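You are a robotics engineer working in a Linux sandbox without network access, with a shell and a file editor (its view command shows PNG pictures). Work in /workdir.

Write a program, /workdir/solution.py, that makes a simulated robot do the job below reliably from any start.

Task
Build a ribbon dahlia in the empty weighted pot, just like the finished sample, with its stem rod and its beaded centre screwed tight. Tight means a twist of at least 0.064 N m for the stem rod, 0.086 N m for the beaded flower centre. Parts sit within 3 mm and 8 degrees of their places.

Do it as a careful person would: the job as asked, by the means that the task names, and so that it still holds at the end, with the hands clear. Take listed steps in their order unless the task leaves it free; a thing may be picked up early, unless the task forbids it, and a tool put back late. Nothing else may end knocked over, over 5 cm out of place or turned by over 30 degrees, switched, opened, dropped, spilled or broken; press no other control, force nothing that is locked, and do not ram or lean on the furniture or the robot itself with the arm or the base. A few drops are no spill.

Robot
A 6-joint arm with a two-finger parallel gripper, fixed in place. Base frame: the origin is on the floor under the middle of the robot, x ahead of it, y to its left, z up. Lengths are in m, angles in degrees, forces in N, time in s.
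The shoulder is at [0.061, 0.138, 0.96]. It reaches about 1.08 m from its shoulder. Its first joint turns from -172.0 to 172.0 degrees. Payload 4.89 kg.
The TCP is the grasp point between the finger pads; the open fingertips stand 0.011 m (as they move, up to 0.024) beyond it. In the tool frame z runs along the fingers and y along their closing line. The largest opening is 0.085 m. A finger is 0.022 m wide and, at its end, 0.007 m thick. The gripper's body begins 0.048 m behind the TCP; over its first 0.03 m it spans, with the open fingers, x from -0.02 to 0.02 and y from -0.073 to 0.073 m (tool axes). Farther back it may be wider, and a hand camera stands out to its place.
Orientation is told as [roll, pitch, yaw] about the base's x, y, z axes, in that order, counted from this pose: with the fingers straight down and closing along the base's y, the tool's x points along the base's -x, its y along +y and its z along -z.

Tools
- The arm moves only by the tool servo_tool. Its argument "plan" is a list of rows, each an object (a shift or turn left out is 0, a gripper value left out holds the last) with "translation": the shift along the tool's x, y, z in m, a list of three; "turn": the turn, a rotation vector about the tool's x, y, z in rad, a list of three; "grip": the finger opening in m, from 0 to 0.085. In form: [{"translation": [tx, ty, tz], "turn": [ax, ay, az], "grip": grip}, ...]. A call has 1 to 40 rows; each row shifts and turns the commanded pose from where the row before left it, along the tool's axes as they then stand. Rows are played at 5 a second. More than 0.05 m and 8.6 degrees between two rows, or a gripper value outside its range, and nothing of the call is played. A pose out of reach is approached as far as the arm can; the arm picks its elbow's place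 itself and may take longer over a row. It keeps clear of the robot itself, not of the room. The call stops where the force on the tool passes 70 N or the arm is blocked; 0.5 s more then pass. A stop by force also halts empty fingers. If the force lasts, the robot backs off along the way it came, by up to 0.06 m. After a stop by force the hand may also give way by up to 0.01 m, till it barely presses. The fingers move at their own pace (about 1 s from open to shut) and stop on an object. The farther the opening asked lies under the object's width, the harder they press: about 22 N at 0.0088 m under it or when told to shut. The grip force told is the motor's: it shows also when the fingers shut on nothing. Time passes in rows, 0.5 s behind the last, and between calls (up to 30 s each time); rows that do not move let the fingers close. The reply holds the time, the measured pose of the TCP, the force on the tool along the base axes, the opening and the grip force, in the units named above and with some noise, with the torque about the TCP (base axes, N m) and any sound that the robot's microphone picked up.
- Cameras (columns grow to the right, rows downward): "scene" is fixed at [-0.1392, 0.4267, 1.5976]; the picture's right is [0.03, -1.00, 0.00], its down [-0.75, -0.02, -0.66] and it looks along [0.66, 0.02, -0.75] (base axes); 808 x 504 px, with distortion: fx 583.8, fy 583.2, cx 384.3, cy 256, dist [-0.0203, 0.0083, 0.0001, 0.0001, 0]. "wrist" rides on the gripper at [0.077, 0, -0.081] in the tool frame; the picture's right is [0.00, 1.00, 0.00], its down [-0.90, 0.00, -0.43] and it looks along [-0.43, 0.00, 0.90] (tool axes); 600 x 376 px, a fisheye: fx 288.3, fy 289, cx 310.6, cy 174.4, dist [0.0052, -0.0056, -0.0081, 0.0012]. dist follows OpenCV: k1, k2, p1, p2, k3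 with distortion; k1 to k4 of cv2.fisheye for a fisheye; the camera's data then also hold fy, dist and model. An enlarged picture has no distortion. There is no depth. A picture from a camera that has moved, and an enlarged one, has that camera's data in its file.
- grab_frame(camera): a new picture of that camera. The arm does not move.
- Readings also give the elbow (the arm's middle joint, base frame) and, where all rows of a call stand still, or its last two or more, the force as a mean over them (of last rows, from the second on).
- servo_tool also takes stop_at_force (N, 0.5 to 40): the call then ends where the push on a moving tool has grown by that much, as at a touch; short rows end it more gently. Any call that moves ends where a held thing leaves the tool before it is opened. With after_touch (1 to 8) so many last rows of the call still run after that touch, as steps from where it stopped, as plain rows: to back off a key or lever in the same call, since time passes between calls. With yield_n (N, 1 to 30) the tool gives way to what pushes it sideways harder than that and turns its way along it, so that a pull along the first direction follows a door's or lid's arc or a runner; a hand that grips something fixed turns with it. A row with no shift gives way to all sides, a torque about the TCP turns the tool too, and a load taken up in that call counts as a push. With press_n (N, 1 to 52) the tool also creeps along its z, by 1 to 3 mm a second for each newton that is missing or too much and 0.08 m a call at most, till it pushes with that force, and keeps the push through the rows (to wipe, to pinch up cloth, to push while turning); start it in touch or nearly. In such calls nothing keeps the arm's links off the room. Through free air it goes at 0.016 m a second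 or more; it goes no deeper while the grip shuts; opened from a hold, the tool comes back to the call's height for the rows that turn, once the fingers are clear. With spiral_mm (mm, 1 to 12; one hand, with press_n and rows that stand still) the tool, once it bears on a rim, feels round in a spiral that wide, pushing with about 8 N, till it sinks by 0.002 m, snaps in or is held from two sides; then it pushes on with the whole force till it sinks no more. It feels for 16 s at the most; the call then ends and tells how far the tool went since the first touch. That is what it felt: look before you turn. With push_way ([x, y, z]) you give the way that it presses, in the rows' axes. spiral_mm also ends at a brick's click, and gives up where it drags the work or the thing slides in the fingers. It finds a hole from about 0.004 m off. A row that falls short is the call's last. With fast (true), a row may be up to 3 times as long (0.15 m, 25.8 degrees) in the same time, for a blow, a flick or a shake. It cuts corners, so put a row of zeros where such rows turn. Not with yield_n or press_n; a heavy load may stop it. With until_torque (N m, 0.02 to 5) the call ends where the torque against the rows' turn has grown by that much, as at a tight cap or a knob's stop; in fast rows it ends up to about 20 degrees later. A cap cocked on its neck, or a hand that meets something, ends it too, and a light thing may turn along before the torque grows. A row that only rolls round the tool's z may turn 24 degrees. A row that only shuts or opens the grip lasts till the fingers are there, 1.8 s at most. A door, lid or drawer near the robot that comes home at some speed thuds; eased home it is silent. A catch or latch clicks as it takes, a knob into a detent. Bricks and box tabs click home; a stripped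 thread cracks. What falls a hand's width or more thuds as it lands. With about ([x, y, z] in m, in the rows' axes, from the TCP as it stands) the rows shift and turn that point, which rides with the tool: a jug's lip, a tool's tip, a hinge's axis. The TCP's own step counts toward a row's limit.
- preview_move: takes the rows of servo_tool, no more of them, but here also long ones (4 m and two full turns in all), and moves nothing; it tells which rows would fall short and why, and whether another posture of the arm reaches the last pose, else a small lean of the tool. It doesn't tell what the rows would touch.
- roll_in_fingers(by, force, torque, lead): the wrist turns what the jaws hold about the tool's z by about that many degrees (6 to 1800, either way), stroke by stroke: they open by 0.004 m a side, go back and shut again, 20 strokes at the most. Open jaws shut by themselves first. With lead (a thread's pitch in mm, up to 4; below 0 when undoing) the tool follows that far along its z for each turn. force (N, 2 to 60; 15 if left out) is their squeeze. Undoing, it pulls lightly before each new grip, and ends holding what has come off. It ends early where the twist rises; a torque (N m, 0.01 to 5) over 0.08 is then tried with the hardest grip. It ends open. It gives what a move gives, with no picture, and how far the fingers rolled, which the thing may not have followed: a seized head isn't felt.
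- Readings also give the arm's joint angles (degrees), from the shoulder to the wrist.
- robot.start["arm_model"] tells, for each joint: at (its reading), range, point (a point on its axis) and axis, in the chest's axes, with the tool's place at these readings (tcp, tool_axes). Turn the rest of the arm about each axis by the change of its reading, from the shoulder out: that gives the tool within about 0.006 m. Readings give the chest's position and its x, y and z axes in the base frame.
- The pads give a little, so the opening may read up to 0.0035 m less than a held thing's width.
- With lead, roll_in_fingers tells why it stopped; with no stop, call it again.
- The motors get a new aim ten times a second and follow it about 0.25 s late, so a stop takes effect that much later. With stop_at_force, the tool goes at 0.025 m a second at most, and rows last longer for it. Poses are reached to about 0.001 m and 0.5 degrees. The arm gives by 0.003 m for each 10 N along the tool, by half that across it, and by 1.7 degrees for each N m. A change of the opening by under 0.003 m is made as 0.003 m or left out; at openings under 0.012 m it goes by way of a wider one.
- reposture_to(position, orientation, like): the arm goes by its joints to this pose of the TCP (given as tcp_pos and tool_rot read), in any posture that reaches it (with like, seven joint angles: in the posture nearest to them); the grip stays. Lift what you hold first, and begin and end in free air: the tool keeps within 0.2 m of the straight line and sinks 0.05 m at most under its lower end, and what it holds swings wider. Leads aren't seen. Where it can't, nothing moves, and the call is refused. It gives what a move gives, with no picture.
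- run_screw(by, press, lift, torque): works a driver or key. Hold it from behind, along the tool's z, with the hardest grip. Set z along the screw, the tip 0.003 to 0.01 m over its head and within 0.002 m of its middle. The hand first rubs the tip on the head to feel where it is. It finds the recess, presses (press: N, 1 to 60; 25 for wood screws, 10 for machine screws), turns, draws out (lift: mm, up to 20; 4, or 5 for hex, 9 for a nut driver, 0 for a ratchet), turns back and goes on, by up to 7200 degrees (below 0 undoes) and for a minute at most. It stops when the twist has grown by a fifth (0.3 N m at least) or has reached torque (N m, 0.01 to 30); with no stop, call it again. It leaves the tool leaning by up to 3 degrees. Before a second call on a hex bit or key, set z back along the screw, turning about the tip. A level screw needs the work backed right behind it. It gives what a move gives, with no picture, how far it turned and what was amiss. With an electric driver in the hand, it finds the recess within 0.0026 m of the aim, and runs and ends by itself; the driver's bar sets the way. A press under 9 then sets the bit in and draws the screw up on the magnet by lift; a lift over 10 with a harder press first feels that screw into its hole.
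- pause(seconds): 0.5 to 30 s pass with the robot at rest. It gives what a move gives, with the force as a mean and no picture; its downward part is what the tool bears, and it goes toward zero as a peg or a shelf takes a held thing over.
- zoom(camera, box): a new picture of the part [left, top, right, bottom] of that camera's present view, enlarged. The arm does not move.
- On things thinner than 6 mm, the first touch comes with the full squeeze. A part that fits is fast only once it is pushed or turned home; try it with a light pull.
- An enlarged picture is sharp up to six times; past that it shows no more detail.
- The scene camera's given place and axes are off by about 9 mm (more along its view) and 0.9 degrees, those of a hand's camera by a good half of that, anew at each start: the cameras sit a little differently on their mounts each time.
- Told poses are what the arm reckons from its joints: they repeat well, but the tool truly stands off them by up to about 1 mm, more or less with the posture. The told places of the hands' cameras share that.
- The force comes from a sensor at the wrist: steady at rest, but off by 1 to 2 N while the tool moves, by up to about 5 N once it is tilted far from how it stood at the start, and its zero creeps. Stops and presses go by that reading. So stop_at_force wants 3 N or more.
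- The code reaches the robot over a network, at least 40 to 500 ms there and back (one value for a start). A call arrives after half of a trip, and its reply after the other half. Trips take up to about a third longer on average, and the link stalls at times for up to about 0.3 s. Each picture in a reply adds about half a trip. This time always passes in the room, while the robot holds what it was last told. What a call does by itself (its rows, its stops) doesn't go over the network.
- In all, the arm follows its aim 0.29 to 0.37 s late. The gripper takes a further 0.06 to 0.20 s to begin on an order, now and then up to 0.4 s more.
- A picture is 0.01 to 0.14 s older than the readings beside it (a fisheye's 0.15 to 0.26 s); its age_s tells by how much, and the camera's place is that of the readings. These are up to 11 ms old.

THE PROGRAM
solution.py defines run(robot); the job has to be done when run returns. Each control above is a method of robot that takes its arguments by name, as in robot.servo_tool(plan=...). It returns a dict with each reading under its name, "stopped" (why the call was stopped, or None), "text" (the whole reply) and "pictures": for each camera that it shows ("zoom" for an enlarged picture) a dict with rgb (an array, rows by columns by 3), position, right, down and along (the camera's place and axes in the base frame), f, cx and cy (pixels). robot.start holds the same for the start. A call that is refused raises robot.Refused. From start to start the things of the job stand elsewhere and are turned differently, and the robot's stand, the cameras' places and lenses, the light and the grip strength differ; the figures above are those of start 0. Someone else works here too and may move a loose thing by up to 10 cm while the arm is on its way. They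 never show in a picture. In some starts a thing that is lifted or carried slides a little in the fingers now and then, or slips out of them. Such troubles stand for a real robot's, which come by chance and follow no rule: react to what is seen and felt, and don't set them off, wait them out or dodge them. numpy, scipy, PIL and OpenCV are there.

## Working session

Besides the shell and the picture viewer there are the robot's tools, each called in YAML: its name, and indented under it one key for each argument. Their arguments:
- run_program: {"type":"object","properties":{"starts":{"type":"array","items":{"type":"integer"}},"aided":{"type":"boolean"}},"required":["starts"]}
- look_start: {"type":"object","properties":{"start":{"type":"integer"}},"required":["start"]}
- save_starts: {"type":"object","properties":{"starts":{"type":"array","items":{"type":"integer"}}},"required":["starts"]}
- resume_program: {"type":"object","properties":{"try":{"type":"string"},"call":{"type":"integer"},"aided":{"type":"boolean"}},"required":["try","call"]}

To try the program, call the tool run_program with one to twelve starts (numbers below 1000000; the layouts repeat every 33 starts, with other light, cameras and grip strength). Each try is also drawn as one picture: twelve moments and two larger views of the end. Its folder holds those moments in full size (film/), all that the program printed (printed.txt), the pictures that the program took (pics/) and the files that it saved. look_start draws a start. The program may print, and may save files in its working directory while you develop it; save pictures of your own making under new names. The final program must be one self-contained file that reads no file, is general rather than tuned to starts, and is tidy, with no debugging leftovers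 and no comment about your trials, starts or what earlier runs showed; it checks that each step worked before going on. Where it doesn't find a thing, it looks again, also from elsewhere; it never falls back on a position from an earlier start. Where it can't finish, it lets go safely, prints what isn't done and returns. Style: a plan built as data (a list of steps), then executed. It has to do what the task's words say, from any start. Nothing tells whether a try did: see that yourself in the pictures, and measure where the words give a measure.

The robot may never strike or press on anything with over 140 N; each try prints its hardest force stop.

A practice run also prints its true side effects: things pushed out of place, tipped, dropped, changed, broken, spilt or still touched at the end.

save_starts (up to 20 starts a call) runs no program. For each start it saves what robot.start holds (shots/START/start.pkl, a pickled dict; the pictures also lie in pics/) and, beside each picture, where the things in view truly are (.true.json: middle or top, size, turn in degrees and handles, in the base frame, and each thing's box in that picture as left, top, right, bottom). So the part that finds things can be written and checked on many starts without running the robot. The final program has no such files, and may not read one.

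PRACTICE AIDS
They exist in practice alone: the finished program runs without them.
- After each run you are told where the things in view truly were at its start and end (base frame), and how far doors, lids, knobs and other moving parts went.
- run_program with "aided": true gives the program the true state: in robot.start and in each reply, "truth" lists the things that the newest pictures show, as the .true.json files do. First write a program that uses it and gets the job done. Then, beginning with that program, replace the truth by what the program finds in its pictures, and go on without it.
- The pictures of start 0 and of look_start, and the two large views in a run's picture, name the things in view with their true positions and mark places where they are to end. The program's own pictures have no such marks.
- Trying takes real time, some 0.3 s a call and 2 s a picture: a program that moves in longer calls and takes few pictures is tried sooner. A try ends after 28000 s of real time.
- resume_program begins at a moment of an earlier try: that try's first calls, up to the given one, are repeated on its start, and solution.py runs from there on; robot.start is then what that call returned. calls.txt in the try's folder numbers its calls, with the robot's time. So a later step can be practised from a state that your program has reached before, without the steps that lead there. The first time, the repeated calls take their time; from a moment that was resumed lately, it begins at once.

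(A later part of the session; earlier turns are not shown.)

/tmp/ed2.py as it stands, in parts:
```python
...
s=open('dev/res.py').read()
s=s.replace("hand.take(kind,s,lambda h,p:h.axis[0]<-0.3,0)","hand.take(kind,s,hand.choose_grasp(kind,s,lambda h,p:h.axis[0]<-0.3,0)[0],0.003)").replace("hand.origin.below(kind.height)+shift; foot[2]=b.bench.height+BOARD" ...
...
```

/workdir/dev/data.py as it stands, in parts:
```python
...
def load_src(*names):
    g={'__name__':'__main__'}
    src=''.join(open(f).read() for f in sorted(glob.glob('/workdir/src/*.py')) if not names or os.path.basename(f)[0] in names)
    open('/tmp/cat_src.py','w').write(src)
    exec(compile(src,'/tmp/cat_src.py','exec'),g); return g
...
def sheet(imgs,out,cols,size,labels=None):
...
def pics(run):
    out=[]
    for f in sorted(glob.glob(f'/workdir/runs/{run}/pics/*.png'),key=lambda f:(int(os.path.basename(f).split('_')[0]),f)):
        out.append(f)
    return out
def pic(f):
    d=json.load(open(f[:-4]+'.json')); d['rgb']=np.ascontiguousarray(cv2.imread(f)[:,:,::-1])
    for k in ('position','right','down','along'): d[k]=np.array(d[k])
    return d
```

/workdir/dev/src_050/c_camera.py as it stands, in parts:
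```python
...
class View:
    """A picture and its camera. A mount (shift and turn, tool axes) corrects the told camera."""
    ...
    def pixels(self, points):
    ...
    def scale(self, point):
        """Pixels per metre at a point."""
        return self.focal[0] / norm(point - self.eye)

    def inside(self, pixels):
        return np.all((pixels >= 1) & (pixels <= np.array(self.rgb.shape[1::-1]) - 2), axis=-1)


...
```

View /workdir/runs/050_start207/film.png

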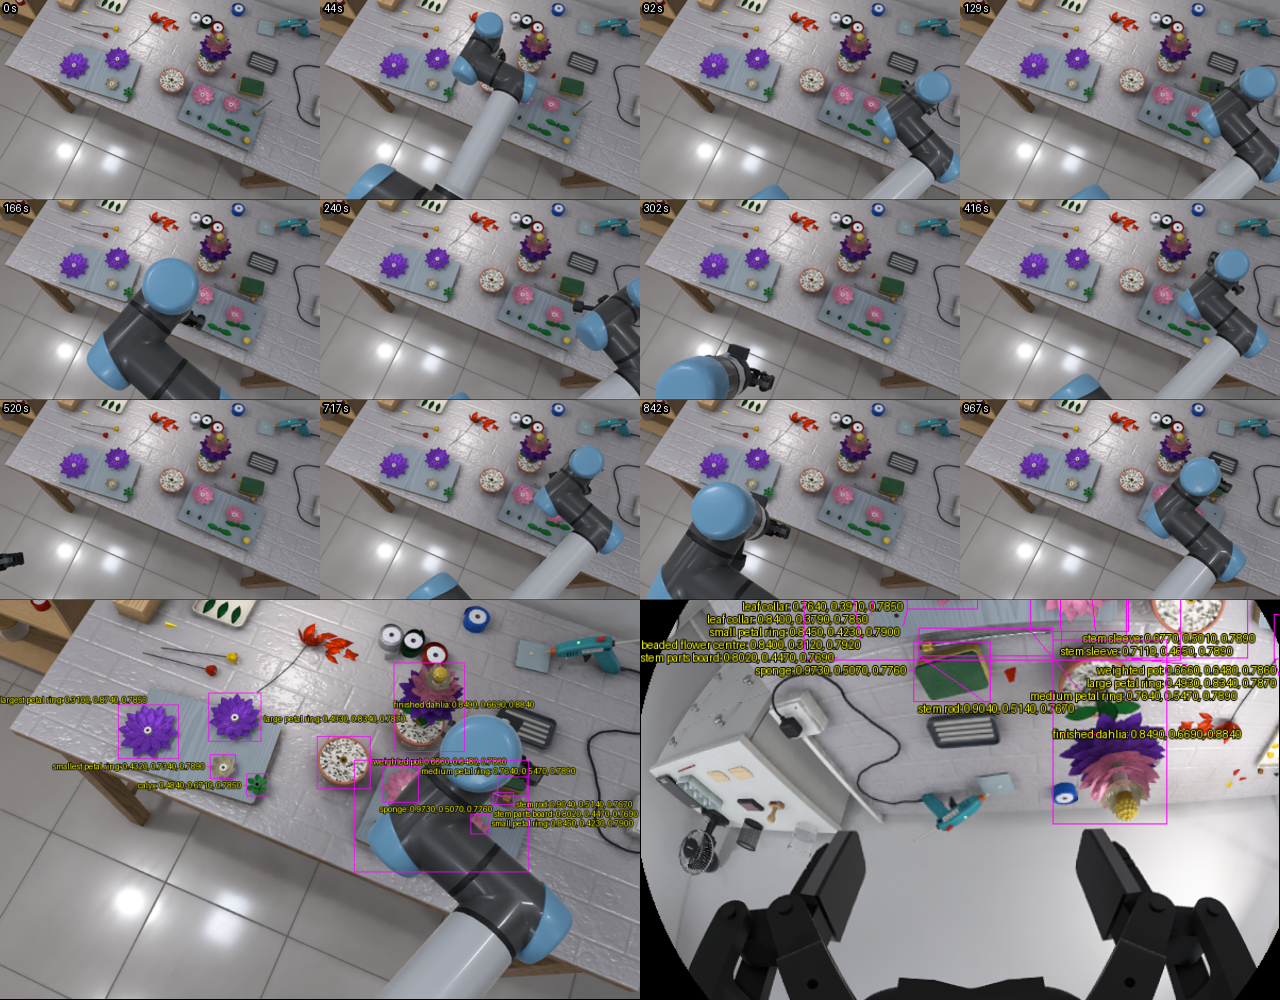

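```bash
cd /workdir && sed -n 28,70p runs/050_start207/calls.txt | tr '\n' ';'; echo; cat src/a_geometry.py src/b_arm.py src/f_travel.py; cat dev/res.py
```

```text
28 46.9 s servo_tool;29 47.1 s zoom;30 52.1 s servo_tool;31 52.3 s zoom;32 54.8 s servo_tool;33 55.1 s zoom;34 81.0 s servo_tool;35 81.2 s grab_frame;36 82.9 s servo_tool;37 83.1 s zoom;38 86.4 s servo_tool;39 86.6 s zoom;40 91.7 s servo_tool;41 92.8 s servo_tool;42 93.9 s servo_tool;43 94.2 s zoom;44 97.3 s servo_tool;45 98.8 s servo_tool;46 101.0 s servo_tool;47 102.7 s servo_tool;48 103.8 s servo_tool;49 105.4 s servo_tool;50 109.9 s servo_tool;51 110.1 s grab_frame;52 112.0 s servo_tool;53 112.2 s zoom;54 115.5 s servo_tool;55 115.8 s zoom;56 119.2 s servo_tool;57 119.5 s grab_frame;58 119.9 s zoom;59 121.9 s servo_tool;60 122.1 s zoom;61 125.3 s servo_tool;62 125.5 s zoom;63 129.1 s servo_tool;64 129.4 s grab_frame;65 131.5 s servo_tool;66 131.8 s zoom;67 135.0 s servo_tool;68 135.2 s zoom;69 139.0 s servo_tool;70 139.2 s grab_frame;
"""Builds a ribbon dahlia in the empty pot, like the finished sample.

The hand camera maps the bench and finds each part by its colour and size. Close
pictures then give the place and the axis of the part's hub, on the bench and again
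in the fingers. The job itself is the list PLAN at the end of this file.
Lengths are in m and angles in degrees.
"""
from contextlib import suppress
from dataclasses import dataclass, replace
from itertools import islice, product

import cv2
import numpy as np
from scipy import ndimage
from scipy.optimize import least_squares
from scipy.spatial.transform import Rotation

UP = np.array([0.0, 0.0, 1.0])
FINGERS_DOWN = np.diag([-1.0, 1.0, -1.0])


class Trouble(Exception):
    """A step did not work; the message says what was seen or felt."""


class PotMoved(Trouble):
    """The pot is not seen where it last stood."""


# --------------------------------------------------------------------------- geometry

def norm(v):
    return np.linalg.norm(v, axis=-1)


def unit(v):
    v = np.asarray(v, float)
    return v / np.maximum(norm(v), 1e-12)[..., None]


def level(v):
    return np.asarray(v, float) * [1.0, 1.0, 0.0]


def bearing_of(v):
    return np.degrees(np.arctan2(v[1], v[0]))


def toward(bearing):
    return np.array([np.cos(np.radians(bearing)), np.sin(np.radians(bearing)), 0.0])


def wrap(angle, period=360.0):
    return (angle + period / 2) % period - period / 2


def angle_between(a, b):
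    return np.degrees(np.arccos(np.clip(unit(a) @ unit(b), -1.0, 1.0)))


def rotation(vector):
    return cv2.Rodrigues(np.array(vector, float))[0]


def turn(axis, angle):
    return rotation(unit(axis) * np.radians(angle))


def swing(a, b):
    """Rotation vector of the shortest turn from direction a to direction b."""
    return unit(np.cross(a, b)) * np.radians(angle_between(a, b))


def across(axis):
    """Two unit vectors at right angles to the axis and to each other."""
    first = unit(np.cross(axis, np.eye(3)[np.argmin(np.abs(axis))]))
    return first, np.cross(axis, first)


def facing(yaw, lean=0.0):
    """Tool axes for fingers that point down and lean toward the bearing yaw."""
    return turn(UP, yaw) @ turn([0, 1, 0], -lean) @ FINGERS_DOWN


@dataclass(frozen=True, eq=False)
class Pose:
    """Place and axes of the tool."""
    p: np.ndarray
    R: np.ndarray

    def to_world(self, local):
        return self.p + np.asarray(local) @ self.R.T

    def to_local(self, world):
        return (np.asarray(world) - self.p) @ self.R

    def shifted(self, shift):
        return Pose(self.p + shift, self.R)

    def backed(self, distance):
        """This pose, drawn back along the fingers."""
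        return self.shifted(-distance * self.R[:, 2])

    def turned(self, point, angle):
        """This pose, turned about the upright line through a point."""
        spin = turn(UP, angle)
        return Pose(point + spin @ (self.p - point), spin @ self.R)


def uprighting(axis, yaw):
    """Tool axes, at about this yaw, that set an axis of the tool frame upright."""
    return facing(yaw) @ rotation(swing(axis, -UP))


def placing(local, world, R):
    """The pose with axes R that brings a point of the tool frame to a place."""
    return Pose(np.asarray(world) - R @ local, R)


def arc(pose, point, angle):
    """Poses along a turn about the upright line through a point."""
    count = max(1, int(np.ceil(abs(angle) / 8.0)))
    return [pose.turned(point, angle * (k + 1) / count) for k in range(count)]


@dataclass(frozen=True, eq=False)
class Placed:
    """Where a round thing is: the middle of its top, and the axis that points out of it."""
    top: np.ndarray
    axis: np.ndarray

    @property
    def tilt(self):
        return angle_between(self.axis, UP)

    def below(self, depth):
        return self.top - depth * self.axis

    def shifted(self, shift):
        return Placed(self.top + shift, self.axis)

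    def seen_from(self, pose):
        return Placed(pose.to_local(self.top), self.axis @ pose.R)

    def carried_to(self, pose):
        return Placed(pose.to_world(self.top), pose.R @ self.axis)


# --------------------------------------------------------------------------- the arm

SHOULDER = np.array([0.06, 0.0, 0.96])
SIDE_OFFSET, WRIST_OFFSET, WRIST_TO_TCP = 0.133, 0.1, 0.242
MAX_STRETCH, MAX_ROLL = 0.806, 160.0
FULL_OPENING, FINGER_HALF_WIDTH, PALM = 0.085, 0.011, 0.048
CAMERA = np.array([0.077, 0.0, -0.081])


def heading(point):
    """Angle of the first joint when the wrist stands over a point."""
    flat = level(point - SHOULDER)
    return bearing_of(flat) - np.degrees(np.arcsin(min(1.0, SIDE_OFFSET / norm(flat))))


def wrist_joints(pose):
    """Middles of the three wrist joints, from the hand inward."""
    last = pose.p - WRIST_TO_TCP * pose.R[:, 2]
    left = toward(heading(last) + 90)
    middle = last - WRIST_OFFSET * unit(np.cross(pose.R[:, 2], left))
    return last, middle, middle - SIDE_OFFSET * left


def lean_and_yaw(pose):
    """The tool's lean as a rotation vector, and its yaw, within half a turn of the arm's."""
    lean = swing(UP, -pose.R[:, 2])
    yaw = bearing_of((rotation(-lean) @ pose.R @ FINGERS_DOWN)[:, 0])
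    arm = heading(pose.p - WRIST_TO_TCP * pose.R[:, 2])
    return lean, arm + wrap(yaw - arm)


def reachable(pose, spare=0.0):
    last, middle, first = wrist_joints(pose)
    outward, hand = unit(last - middle), -pose.R[:, 0]
    return (0.25 < norm(first - SHOULDER) < MAX_STRETCH - spare
            and angle_between(outward, hand) < MAX_ROLL - 600 * max(spare, 0.0)
            and abs(pose.R[:, 2] @ unit(middle - first)) < 0.85)


def fingertip(opening):
    """How far the fingertips stand beyond the TCP at an opening."""
    return float(np.interp(opening, [0.0, 0.03, 0.05, 0.06, 0.07, 0.076, 0.085],
                           [0.024, 0.024, 0.0225, 0.021, 0.018, 0.016, 0.011]))


def line(start, end, step=0.045, angle=8.0):
    """Poses along the straight way from one pose to another, without the first."""
    (lean0, yaw0), (lean1, yaw1) = lean_and_yaw(start), lean_and_yaw(end)
    turning = abs(yaw1 - yaw0) + np.degrees(norm(lean1 - lean0))
    count = max(1, int(np.ceil(max(norm(end.p - start.p) / step, turning / angle))))
    return [Pose(start.p + s * (end.p - start.p),
                 rotation(lean0 + s * (lean1 - lean0)) @ facing(yaw0 + s * (yaw1 - yaw0)))
            for s in np.arange(1, count + 1) / count]


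class Arm:
    """Sends absolute poses as servo rows, and keeps the newest readings."""

    def __init__(self, robot):
        self.robot = robot
        self.read(robot.start)
        self.aim = self.pose
        self.opening = self.width

    def read(self, reply):
        axes = Rotation.from_euler("xyz", reply["tool_rot"], degrees=True).as_matrix()
        self.pose = Pose(np.array(reply["tcp_pos"], float), axes @ FINGERS_DOWN)
        self.wrench = np.array([reply["ft_force"], reply["ft_torque"]], float) @ self.pose.R
        self.width = reply["grip_width"]
        return reply

    def follow(self, steps, touch=None):
        """Plays poses and finger openings in turn. Tells whether a touch of this force ended it."""
        rows = []
        for step in steps:
            if isinstance(step, Pose):
                shift = self.aim.to_local(step.p)
                spin = Rotation.from_matrix(self.aim.R.T @ step.R).as_rotvec()
                rows.append({"translation": shift.round(7).tolist(), "turn": spin.round(7).tolist()})
                self.aim = step
            else:
                self.opening = float(step)
                rows.append({"grip": self.opening})
        limits = {"stop_at_force": touch} if touch else {}
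        for first in range(0, len(rows), 40):
            try:
                reply = self.read(self.robot.servo_tool(plan=rows[first:first + 40], **limits))
            except self.robot.Refused as refusal:
                self.aim = self.pose
                raise Trouble(f"the arm refused a move ({refusal})") from refusal
            if reply["stopped"] or "out of reach" in reply["text"]:
                miss, self.aim = norm(self.aim.p - self.pose.p), self.pose
                if touch and "force" in (reply["stopped"] or ""):
                    return True
                if reply["stopped"] or miss > 0.01 or first + 40 < len(rows):
                    raise Trouble(f"the arm did not get there ({reply['stopped'] or 'out of reach'})")
        return False

    def move(self, pose, step=0.045):
        self.follow(line(self.aim, pose, step))

    def grip(self, opening):
        self.follow([opening])

    def feel(self, count=2):
        """Steadies the force and torque, kept in the tool's axes, by more readings at rest."""
        readings = []
        for _ in range(count):
            self.follow([self.aim])
            readings.append(self.wrench)
        self.wrench = np.mean(readings, axis=0)
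        return self.wrench

    def load_since(self, free, point):
        """The upward push, and the twist about the upright through a point, since a reading."""
        force, torque = (self.wrench - free) @ self.pose.R.T
        return force[2], (torque + np.cross(self.pose.p - point, force))[2]

    def settle(self, pose, point=(0.0, 0.0, 0.0)):
        """Goes to a nearby pose, and corrects until a point of the tool frame is in place."""
        goal = pose.to_world(point)
        self.move(pose, step=0.02)
        for _ in range(3):
            miss = goal - self.pose.to_world(point)
            if np.abs(miss).max() < 0.00062:
                break
            self.aim = self.pose
            askew = angle_between(self.pose.R[:, 2], pose.R[:, 2]) > 0.45
            self.move(pose if askew else self.pose.shifted(miss))

    def probe(self, pose, touch=4.0):
        """Goes slowly to a pose unless something is in the way; returns how far short it ends."""
        way, short = unit(pose.p - self.aim.p), np.inf
        for _ in range(6):
            if not self.follow(line(self.aim, pose, step=0.005), touch):
                return 0.0
            short, before = float((pose.p - self.pose.p) @ way), short
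            if short < 0.001 or short > before - 0.001:
                break
        return max(short, 0.0)

# --------------------------------------------------------------------------- keeping clear

def body_balls(pose, opening):
    """Balls (middles and radii) that cover the hand, its camera and the wrist; fingers first."""
    half, balls = opening / 2, []
    for side in (-1, 1):
        balls += [(0, side * (half + 0.002), fingertip(opening) - 0.012, 0.012),
                  (0, side * (half + 0.012), -0.02, 0.018)]
    balls += [(0, side * (0.043 + 0.12 * opening), -0.055, 0.021) for side in (-1, 1)]
    balls += [(0, 0, -0.07, 0.03), (0, 0, -0.11, 0.042), (0, 0, -0.17, 0.045),
              (CAMERA[0], 0, CAMERA[2] - 0.012, 0.028)]
    balls = np.array(balls)
    last, middle, first = wrist_joints(pose)
    wrist = [last, middle, (middle + first) / 2, first, first + 0.2 * (first - middle),
             first + 0.08 * unit(SHOULDER - first), first + 0.16 * unit(SHOULDER - first)]
    return (np.vstack([pose.to_world(balls[:, :3]), wrist]),
            np.concatenate([balls[:, 3], [0.046] * len(wrist)]))


class Space:
    """What stands on the bench, as upright cylinders over a floor that covers all low things."""

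    def __init__(self, arm, floor):
        self.arm, self.floor = arm, floor
        self.things = {}
        self.load = np.zeros((0, 3))

    def put(self, name, point, *cylinders):
        """Notes a thing that is made of cylinders (radius, bottom, top) round a point."""
        self.things[name] = [(point[0], point[1], *cylinder) for cylinder in cylinders]

    def gaps(self, points, but=()):
        """How far each point is from the nearest thing."""
        gaps = points[:, 2] - (-np.inf if "floor" in but else self.floor)
        for name, cylinders in self.things.items():
            for x, y, radius, bottom, top in () if name in but else cylinders:
                aside = np.maximum(np.hypot(points[:, 0] - x, points[:, 1] - y) - radius, 0)
                above = np.maximum(np.maximum(points[:, 2] - top, bottom - points[:, 2]), 0)
                gaps = np.minimum(gaps, np.hypot(aside, above))
        return gaps

    def hides(self, eye, point):
        return self.gaps(np.linspace(eye, point, 100), but=("floor", "rod")).min() < 0.003

    def clearance(self, pose, opening):
        middles, radii = body_balls(pose, opening)
        return float(np.concatenate([self.gaps(middles) - radii, self.gaps(pose.to_world(self.load))]).min())

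    def fits(self, pose, opening, but=(), room=0.008, spare=0.0):
        """Whether the hand can work at a pose; its fingers may come down among the low things."""
        middles, radii = body_balls(pose, opening)
        return (reachable(pose, spare) and (self.gaps(middles, ("floor", *but)) - radii).min() > room + spare
                and (middles[4:, 2] - radii[4:]).min() > self.floor - 0.025 + spare)

    def best(self, choices, opening, room=0.012):
        """The first of some poses that the arm reaches with room to spare."""
        for pose in choices:
            if reachable(pose) and self.clearance(pose, opening) > room:
                return pose
        raise Trouble("the arm cannot get there")

    def shortfall(self, way, opening):
        """By how much a way comes nearer to things than it should."""
        ends = [(pose.p, min(self.clearance(pose, opening), 0.025)) for pose in (way[0], way[-1])]
        worst = 0.0
        for start, end in zip(way, way[1:]):
            for pose in line(start, end, step=0.015, angle=10.0)[:-1]:
                if not reachable(pose, spare=-0.004):
                    return np.inf
                wanted = min([0.025] + [gap - 0.003 + 0.15 * norm(pose.p - p) for p, gap in ends])
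                worst = max(worst, wanted - self.clearance(pose, opening))
        return worst

    def raised(self, pose, height, inward=0.0):
        """A pose at least so high, drawn toward the robot as far as the arm's reach needs."""
        back = -unit(level(pose.p - SHOULDER))
        via = Pose(level(pose.p) + max(height, pose.p[2]) * UP + inward * back, pose.R)
        for _ in range(60):
            if reachable(via, spare=-0.002):
                break
            via = via.shifted(0.005 * back)
        return via

    def ways(self, start, goal):
        """Ways from one pose to another, the shortest first."""
        ways = [[start, goal]]
        low, high = sorted((start.p[2], goal.p[2]))
        heights = [low + 0.05, high, high + 0.04, high + 0.1, self.floor + 0.25, self.floor + 0.35]
        for height, inward in product(heights, (0.0, 0.08, 0.2)):
            first, second = self.raised(start, height, inward), self.raised(goal, height, inward)
            middle = line(first, second, step=0.01)
            middle = middle[len(middle) // 2]
            ways += [[start, first, goal], [start, second, goal], [start, middle, goal],
                     [start, first, second, goal]]
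        return sorted(ways, key=lambda way: sum(norm(b.p - a.p) for a, b in zip(way, way[1:])))

    def travel(self, goal, opening=None, step=0.04):
        """Goes to a pose by the shortest way that keeps clear."""
        arm = self.arm
        widest = arm.width if opening is None else max(arm.width, opening)
        tried = []
        for way in self.ways(arm.aim, goal):
            tried.append((self.shortfall(way, widest), way))
            if tried[-1][0] <= 0:
                break
        short, way = min(tried, key=lambda entry: entry[0])
        if short > 0.015:
            raise Trouble("no clear way leads there")
        steps = []
        for start, end in zip(way, way[1:]):
            steps += line(start, end, step)
        if opening is not None and opening != arm.opening:
            steps.insert(len(steps) if opening > arm.opening else 0, opening)
        arm.follow(steps + [goal, goal])


def viewpoints(target, distance, turned=0.0):
    """Poses that have the target ahead of the fingers, the most upright first."""
    outward = heading(target)
    for lean, more in product((0, 5, 10, 15, 20, 26, 32), (0.0, 0.03)):
        R = turn(toward(outward + 90), -lean) @ facing(outward + turned)
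        yield placing([0, 0, distance + more], target, R)


def _builder(robot,pot,mount,sample,stack=(),wound=0.0):
    b=Builder.__new__(Builder); st=robot.start
    robot.start=dict(st,pictures={}); Builder.__init__(b,robot); robot.start=st
    b.camera.mount=np.array([*np.array(mount[0])*1e-3,*np.radians(mount[1])]); b.camera.wide()
    b.bench.pot=np.array(pot)*1e-3; b.bench.height=b.bench.pot[2]-POT_HEIGHT; b.space.floor=b.bench.height+LOW_THINGS
    b.bench.bearing=bearing_of(b.bench.pot-SHOULDER)+5
    b.space.put('sample',sample,(FLOWER_RADIUS+0.01,0.0,b.bench.pot[2]+FLOWER_HEIGHT))
    b.stack=list(stack); b.wound=wound; b.note_flower(); _T['b']=b
    return b

def _topple(b,kind,turned,tilt=55,shift=(0,0,0),rise=0.012):
    """test helper: lets the part fall over with its top toward outward+turned"""
    b.attempt=0; hand=b.hand
    if not hand.kind: s=b.bench.find(kind,0); hand.take(kind,s,hand.choose_grasp(kind,s,lambda h,p:kind is CENTRE or h.axis[0]<-0.3,0)[0],0.003); hand.lift()
    foot=hand.origin.placed.below(kind.height)+shift; foot[2]=b.bench.height+BOARD+shift[2]
    way=heading(foot)+turned; poses=[]
    for tilt,spin in product((55,48,42),sorted(range(-180,180,15),key=abs)):
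        axis=turn(toward(way+90),tilt)@UP
        R=rotation(swing(UP,axis))@uprighting(hand.held.axis,way+spin)
        poses.append(placing(hand.held.below(kind.height),foot+rise*UP,R))
    pose=next(p for p in poses if b.space.fits(p,kind.opening) and reachable(p.shifted(0.05*UP),0.01) and reachable(p,0.01))
    b.space.travel(pose.shifted(0.05*UP)); b.arm.move(pose,step=0.01)
    hand.let_go(); b.arm.feel(3); b.arm.move(b.arm.aim.backed(0.05)); b.bench.lost(kind,foot)
    b.camera.wide(); print('   toppled',[(t['centre'],t.get('tilt')) for t in _T['truth'] if t['name'].split()[-1]==kind.name.split()[-1]])

def _go_on(b,names,first=1):
    for step in names:
        for b.attempt in range(first,ATTEMPTS):
            try:
                step.action(b,*step.details); break
            except Trouble as t:
                print(step.name,t)
                with suppress(Trouble): b.recover(t)
        else: b.give_up(); print('GAVE UP'); return False
        first=0
    return True

_topple1=_topple
def _topple(b,*a,**k):
    for _ in range(3):
        try: return _topple1(b,*a,**k)
        except Trouble as t: print('helper',t); b.recover(t)
```

```bash
cd /workdir && cat > dev/t_rod0.py <<'EOF'
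from data import *
globals().update(load_src())
fs=[f for f in pics('050_start207') if 44<int(os.path.basename(f)[:3])<140]
mid=np.array([0.904,0.514,0.767]); ims=[];lab=[]
for f in fs:
    p=pic(f); v=View(p)
    if not v.inside(v.pixels(mid)) : continue
    print(os.path.basename(f),p['position'].round(3),round(v.scale(mid)))
    if 'wrist' in f and v.scale(mid)>900 and len(ims)<6: ims.append(p['rgb']); lab.append(os.path.basename(f))
sheet(ims,'/tmp/s.png',2,700,lab)
EOF
cd dev && python3 t_rod0.py | head -30; grep -h "mount" ../runs/030_start207/log.txt | head -3
```

```text
064_wrist.png [0.78  0.48  1.088] 833
068_zoom.png [0.826 0.401 1.057] 2340
071_wrist.png [0.78  0.479 1.089] 832
072_zoom.png [0.78  0.479 1.089] 1831
075_zoom.png [0.798 0.523 1.071] 2935
077_zoom.png [0.801 0.442 1.057] 2382
088_zoom.png [0.825 0.429 1.08 ] 1833
090_wrist.png [0.789 0.365 1.105] 746
094_zoom.png [0.833 0.484 1.06 ] 1820
097_wrist.png [0.792 0.515 1.071] 891
098_zoom.png [0.792 0.515 1.071] 1804
105_wrist.png [0.793 0.516 1.071] 892
106_zoom.png [0.793 0.516 1.071] 1805
109_wrist.png [0.564 0.192 1.298] 407
110_zoom.png [0.564 0.192 1.298] 691
113_wrist.png [0.467 0.354 1.298] 408
114_zoom.png [0.467 0.354 1.298] 692
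116_wrist.png [0.321 0.472 1.298] 365
119_wrist.png [0.145 0.533 1.299] 311
123_wrist.png [0.789 0.362 1.104] 745
129_wrist.png [0.789 0.363 1.105] 745
133_wrist.png [0.79  0.522 1.07 ] 889
137_zoom.png [0.83  0.401 1.057] 2345
     6 measure_mount c29 su 0.65 top [662.5, 648.3, 805.9] tilt 0.1 off [-2.7, 1.5, -6.4] | weighted pot d[3.5, -0.3] z[0.76, 0.812] tilt 0
   mount [-7.3, 0.7, 0.2] [-0.17, 0.6, 0.5] pot [665.3, 646.7, 812.7] bearing 51.0 {'sample': [0.845, 0.664], 'rod': [0.93, 0.393], 'flower': [0.665, 0.647]}Traceback (most recent call last):
  File "/workdir/dev/t_rod0.py", line 10, in <module>
    sheet(ims,'/tmp/s.png',2,700,lab)
    ~~~~~^^^^^^^^^^^^^^^^^^^^^^^^^^^^
  File "/workdir/dev/data.py", line 11, in sheet
    h=int(size*max(i.shape[0]/i.shape[1] for i in imgs)); rows=(len(imgs)+cols-1)//cols
               ~~~^^^^^^^^^^^^^^^^^^^^^^^^^^^^^^^^^^^^^
ValueError: max() iterable argument is empty
```

View /tmp/s.png

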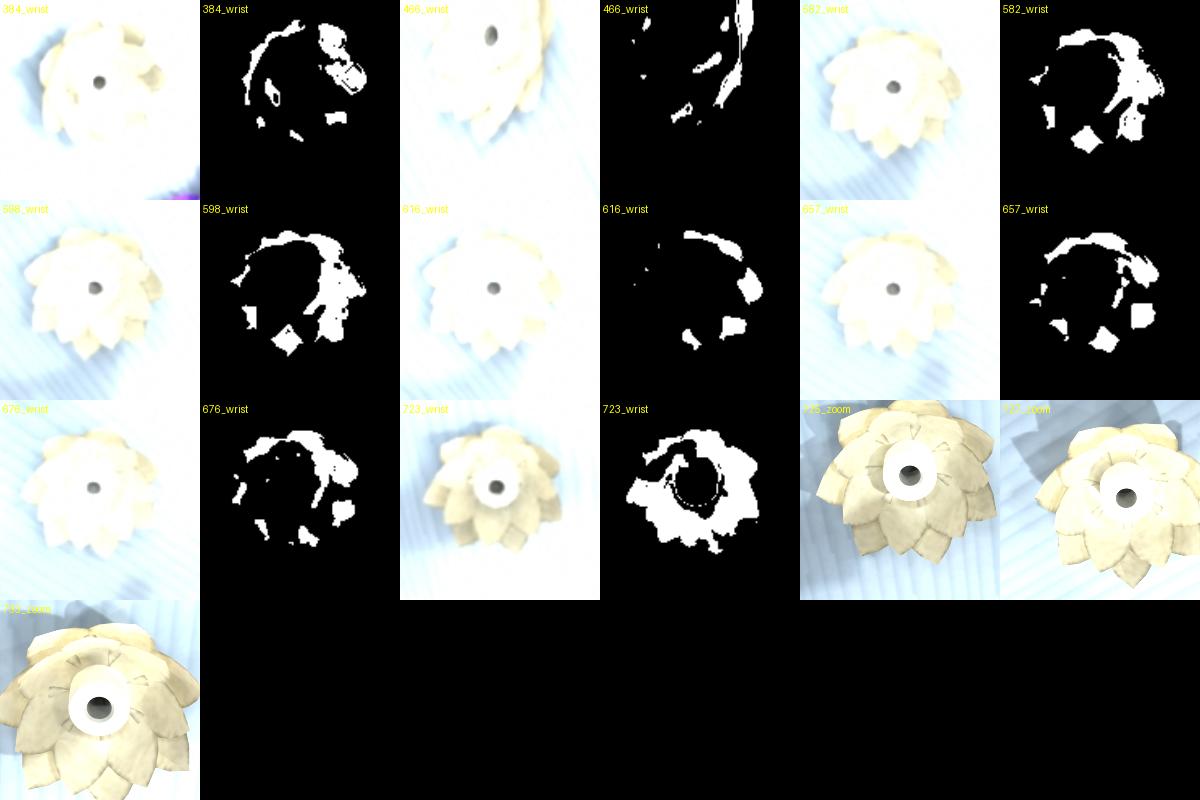

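```bash
cd /workdir/dev && python3 -c "
from data import *
R='/workdir/runs/050_start207/pics/'
n=['097_wrist','064_wrist','098_zoom','114_zoom','068_zoom','075_zoom']
sheet([pic(R+k+'.png')['rgb'] for k in n[2:]],'/tmp/s.png',2,600,n[2:])"
```

```text
(no output)
```

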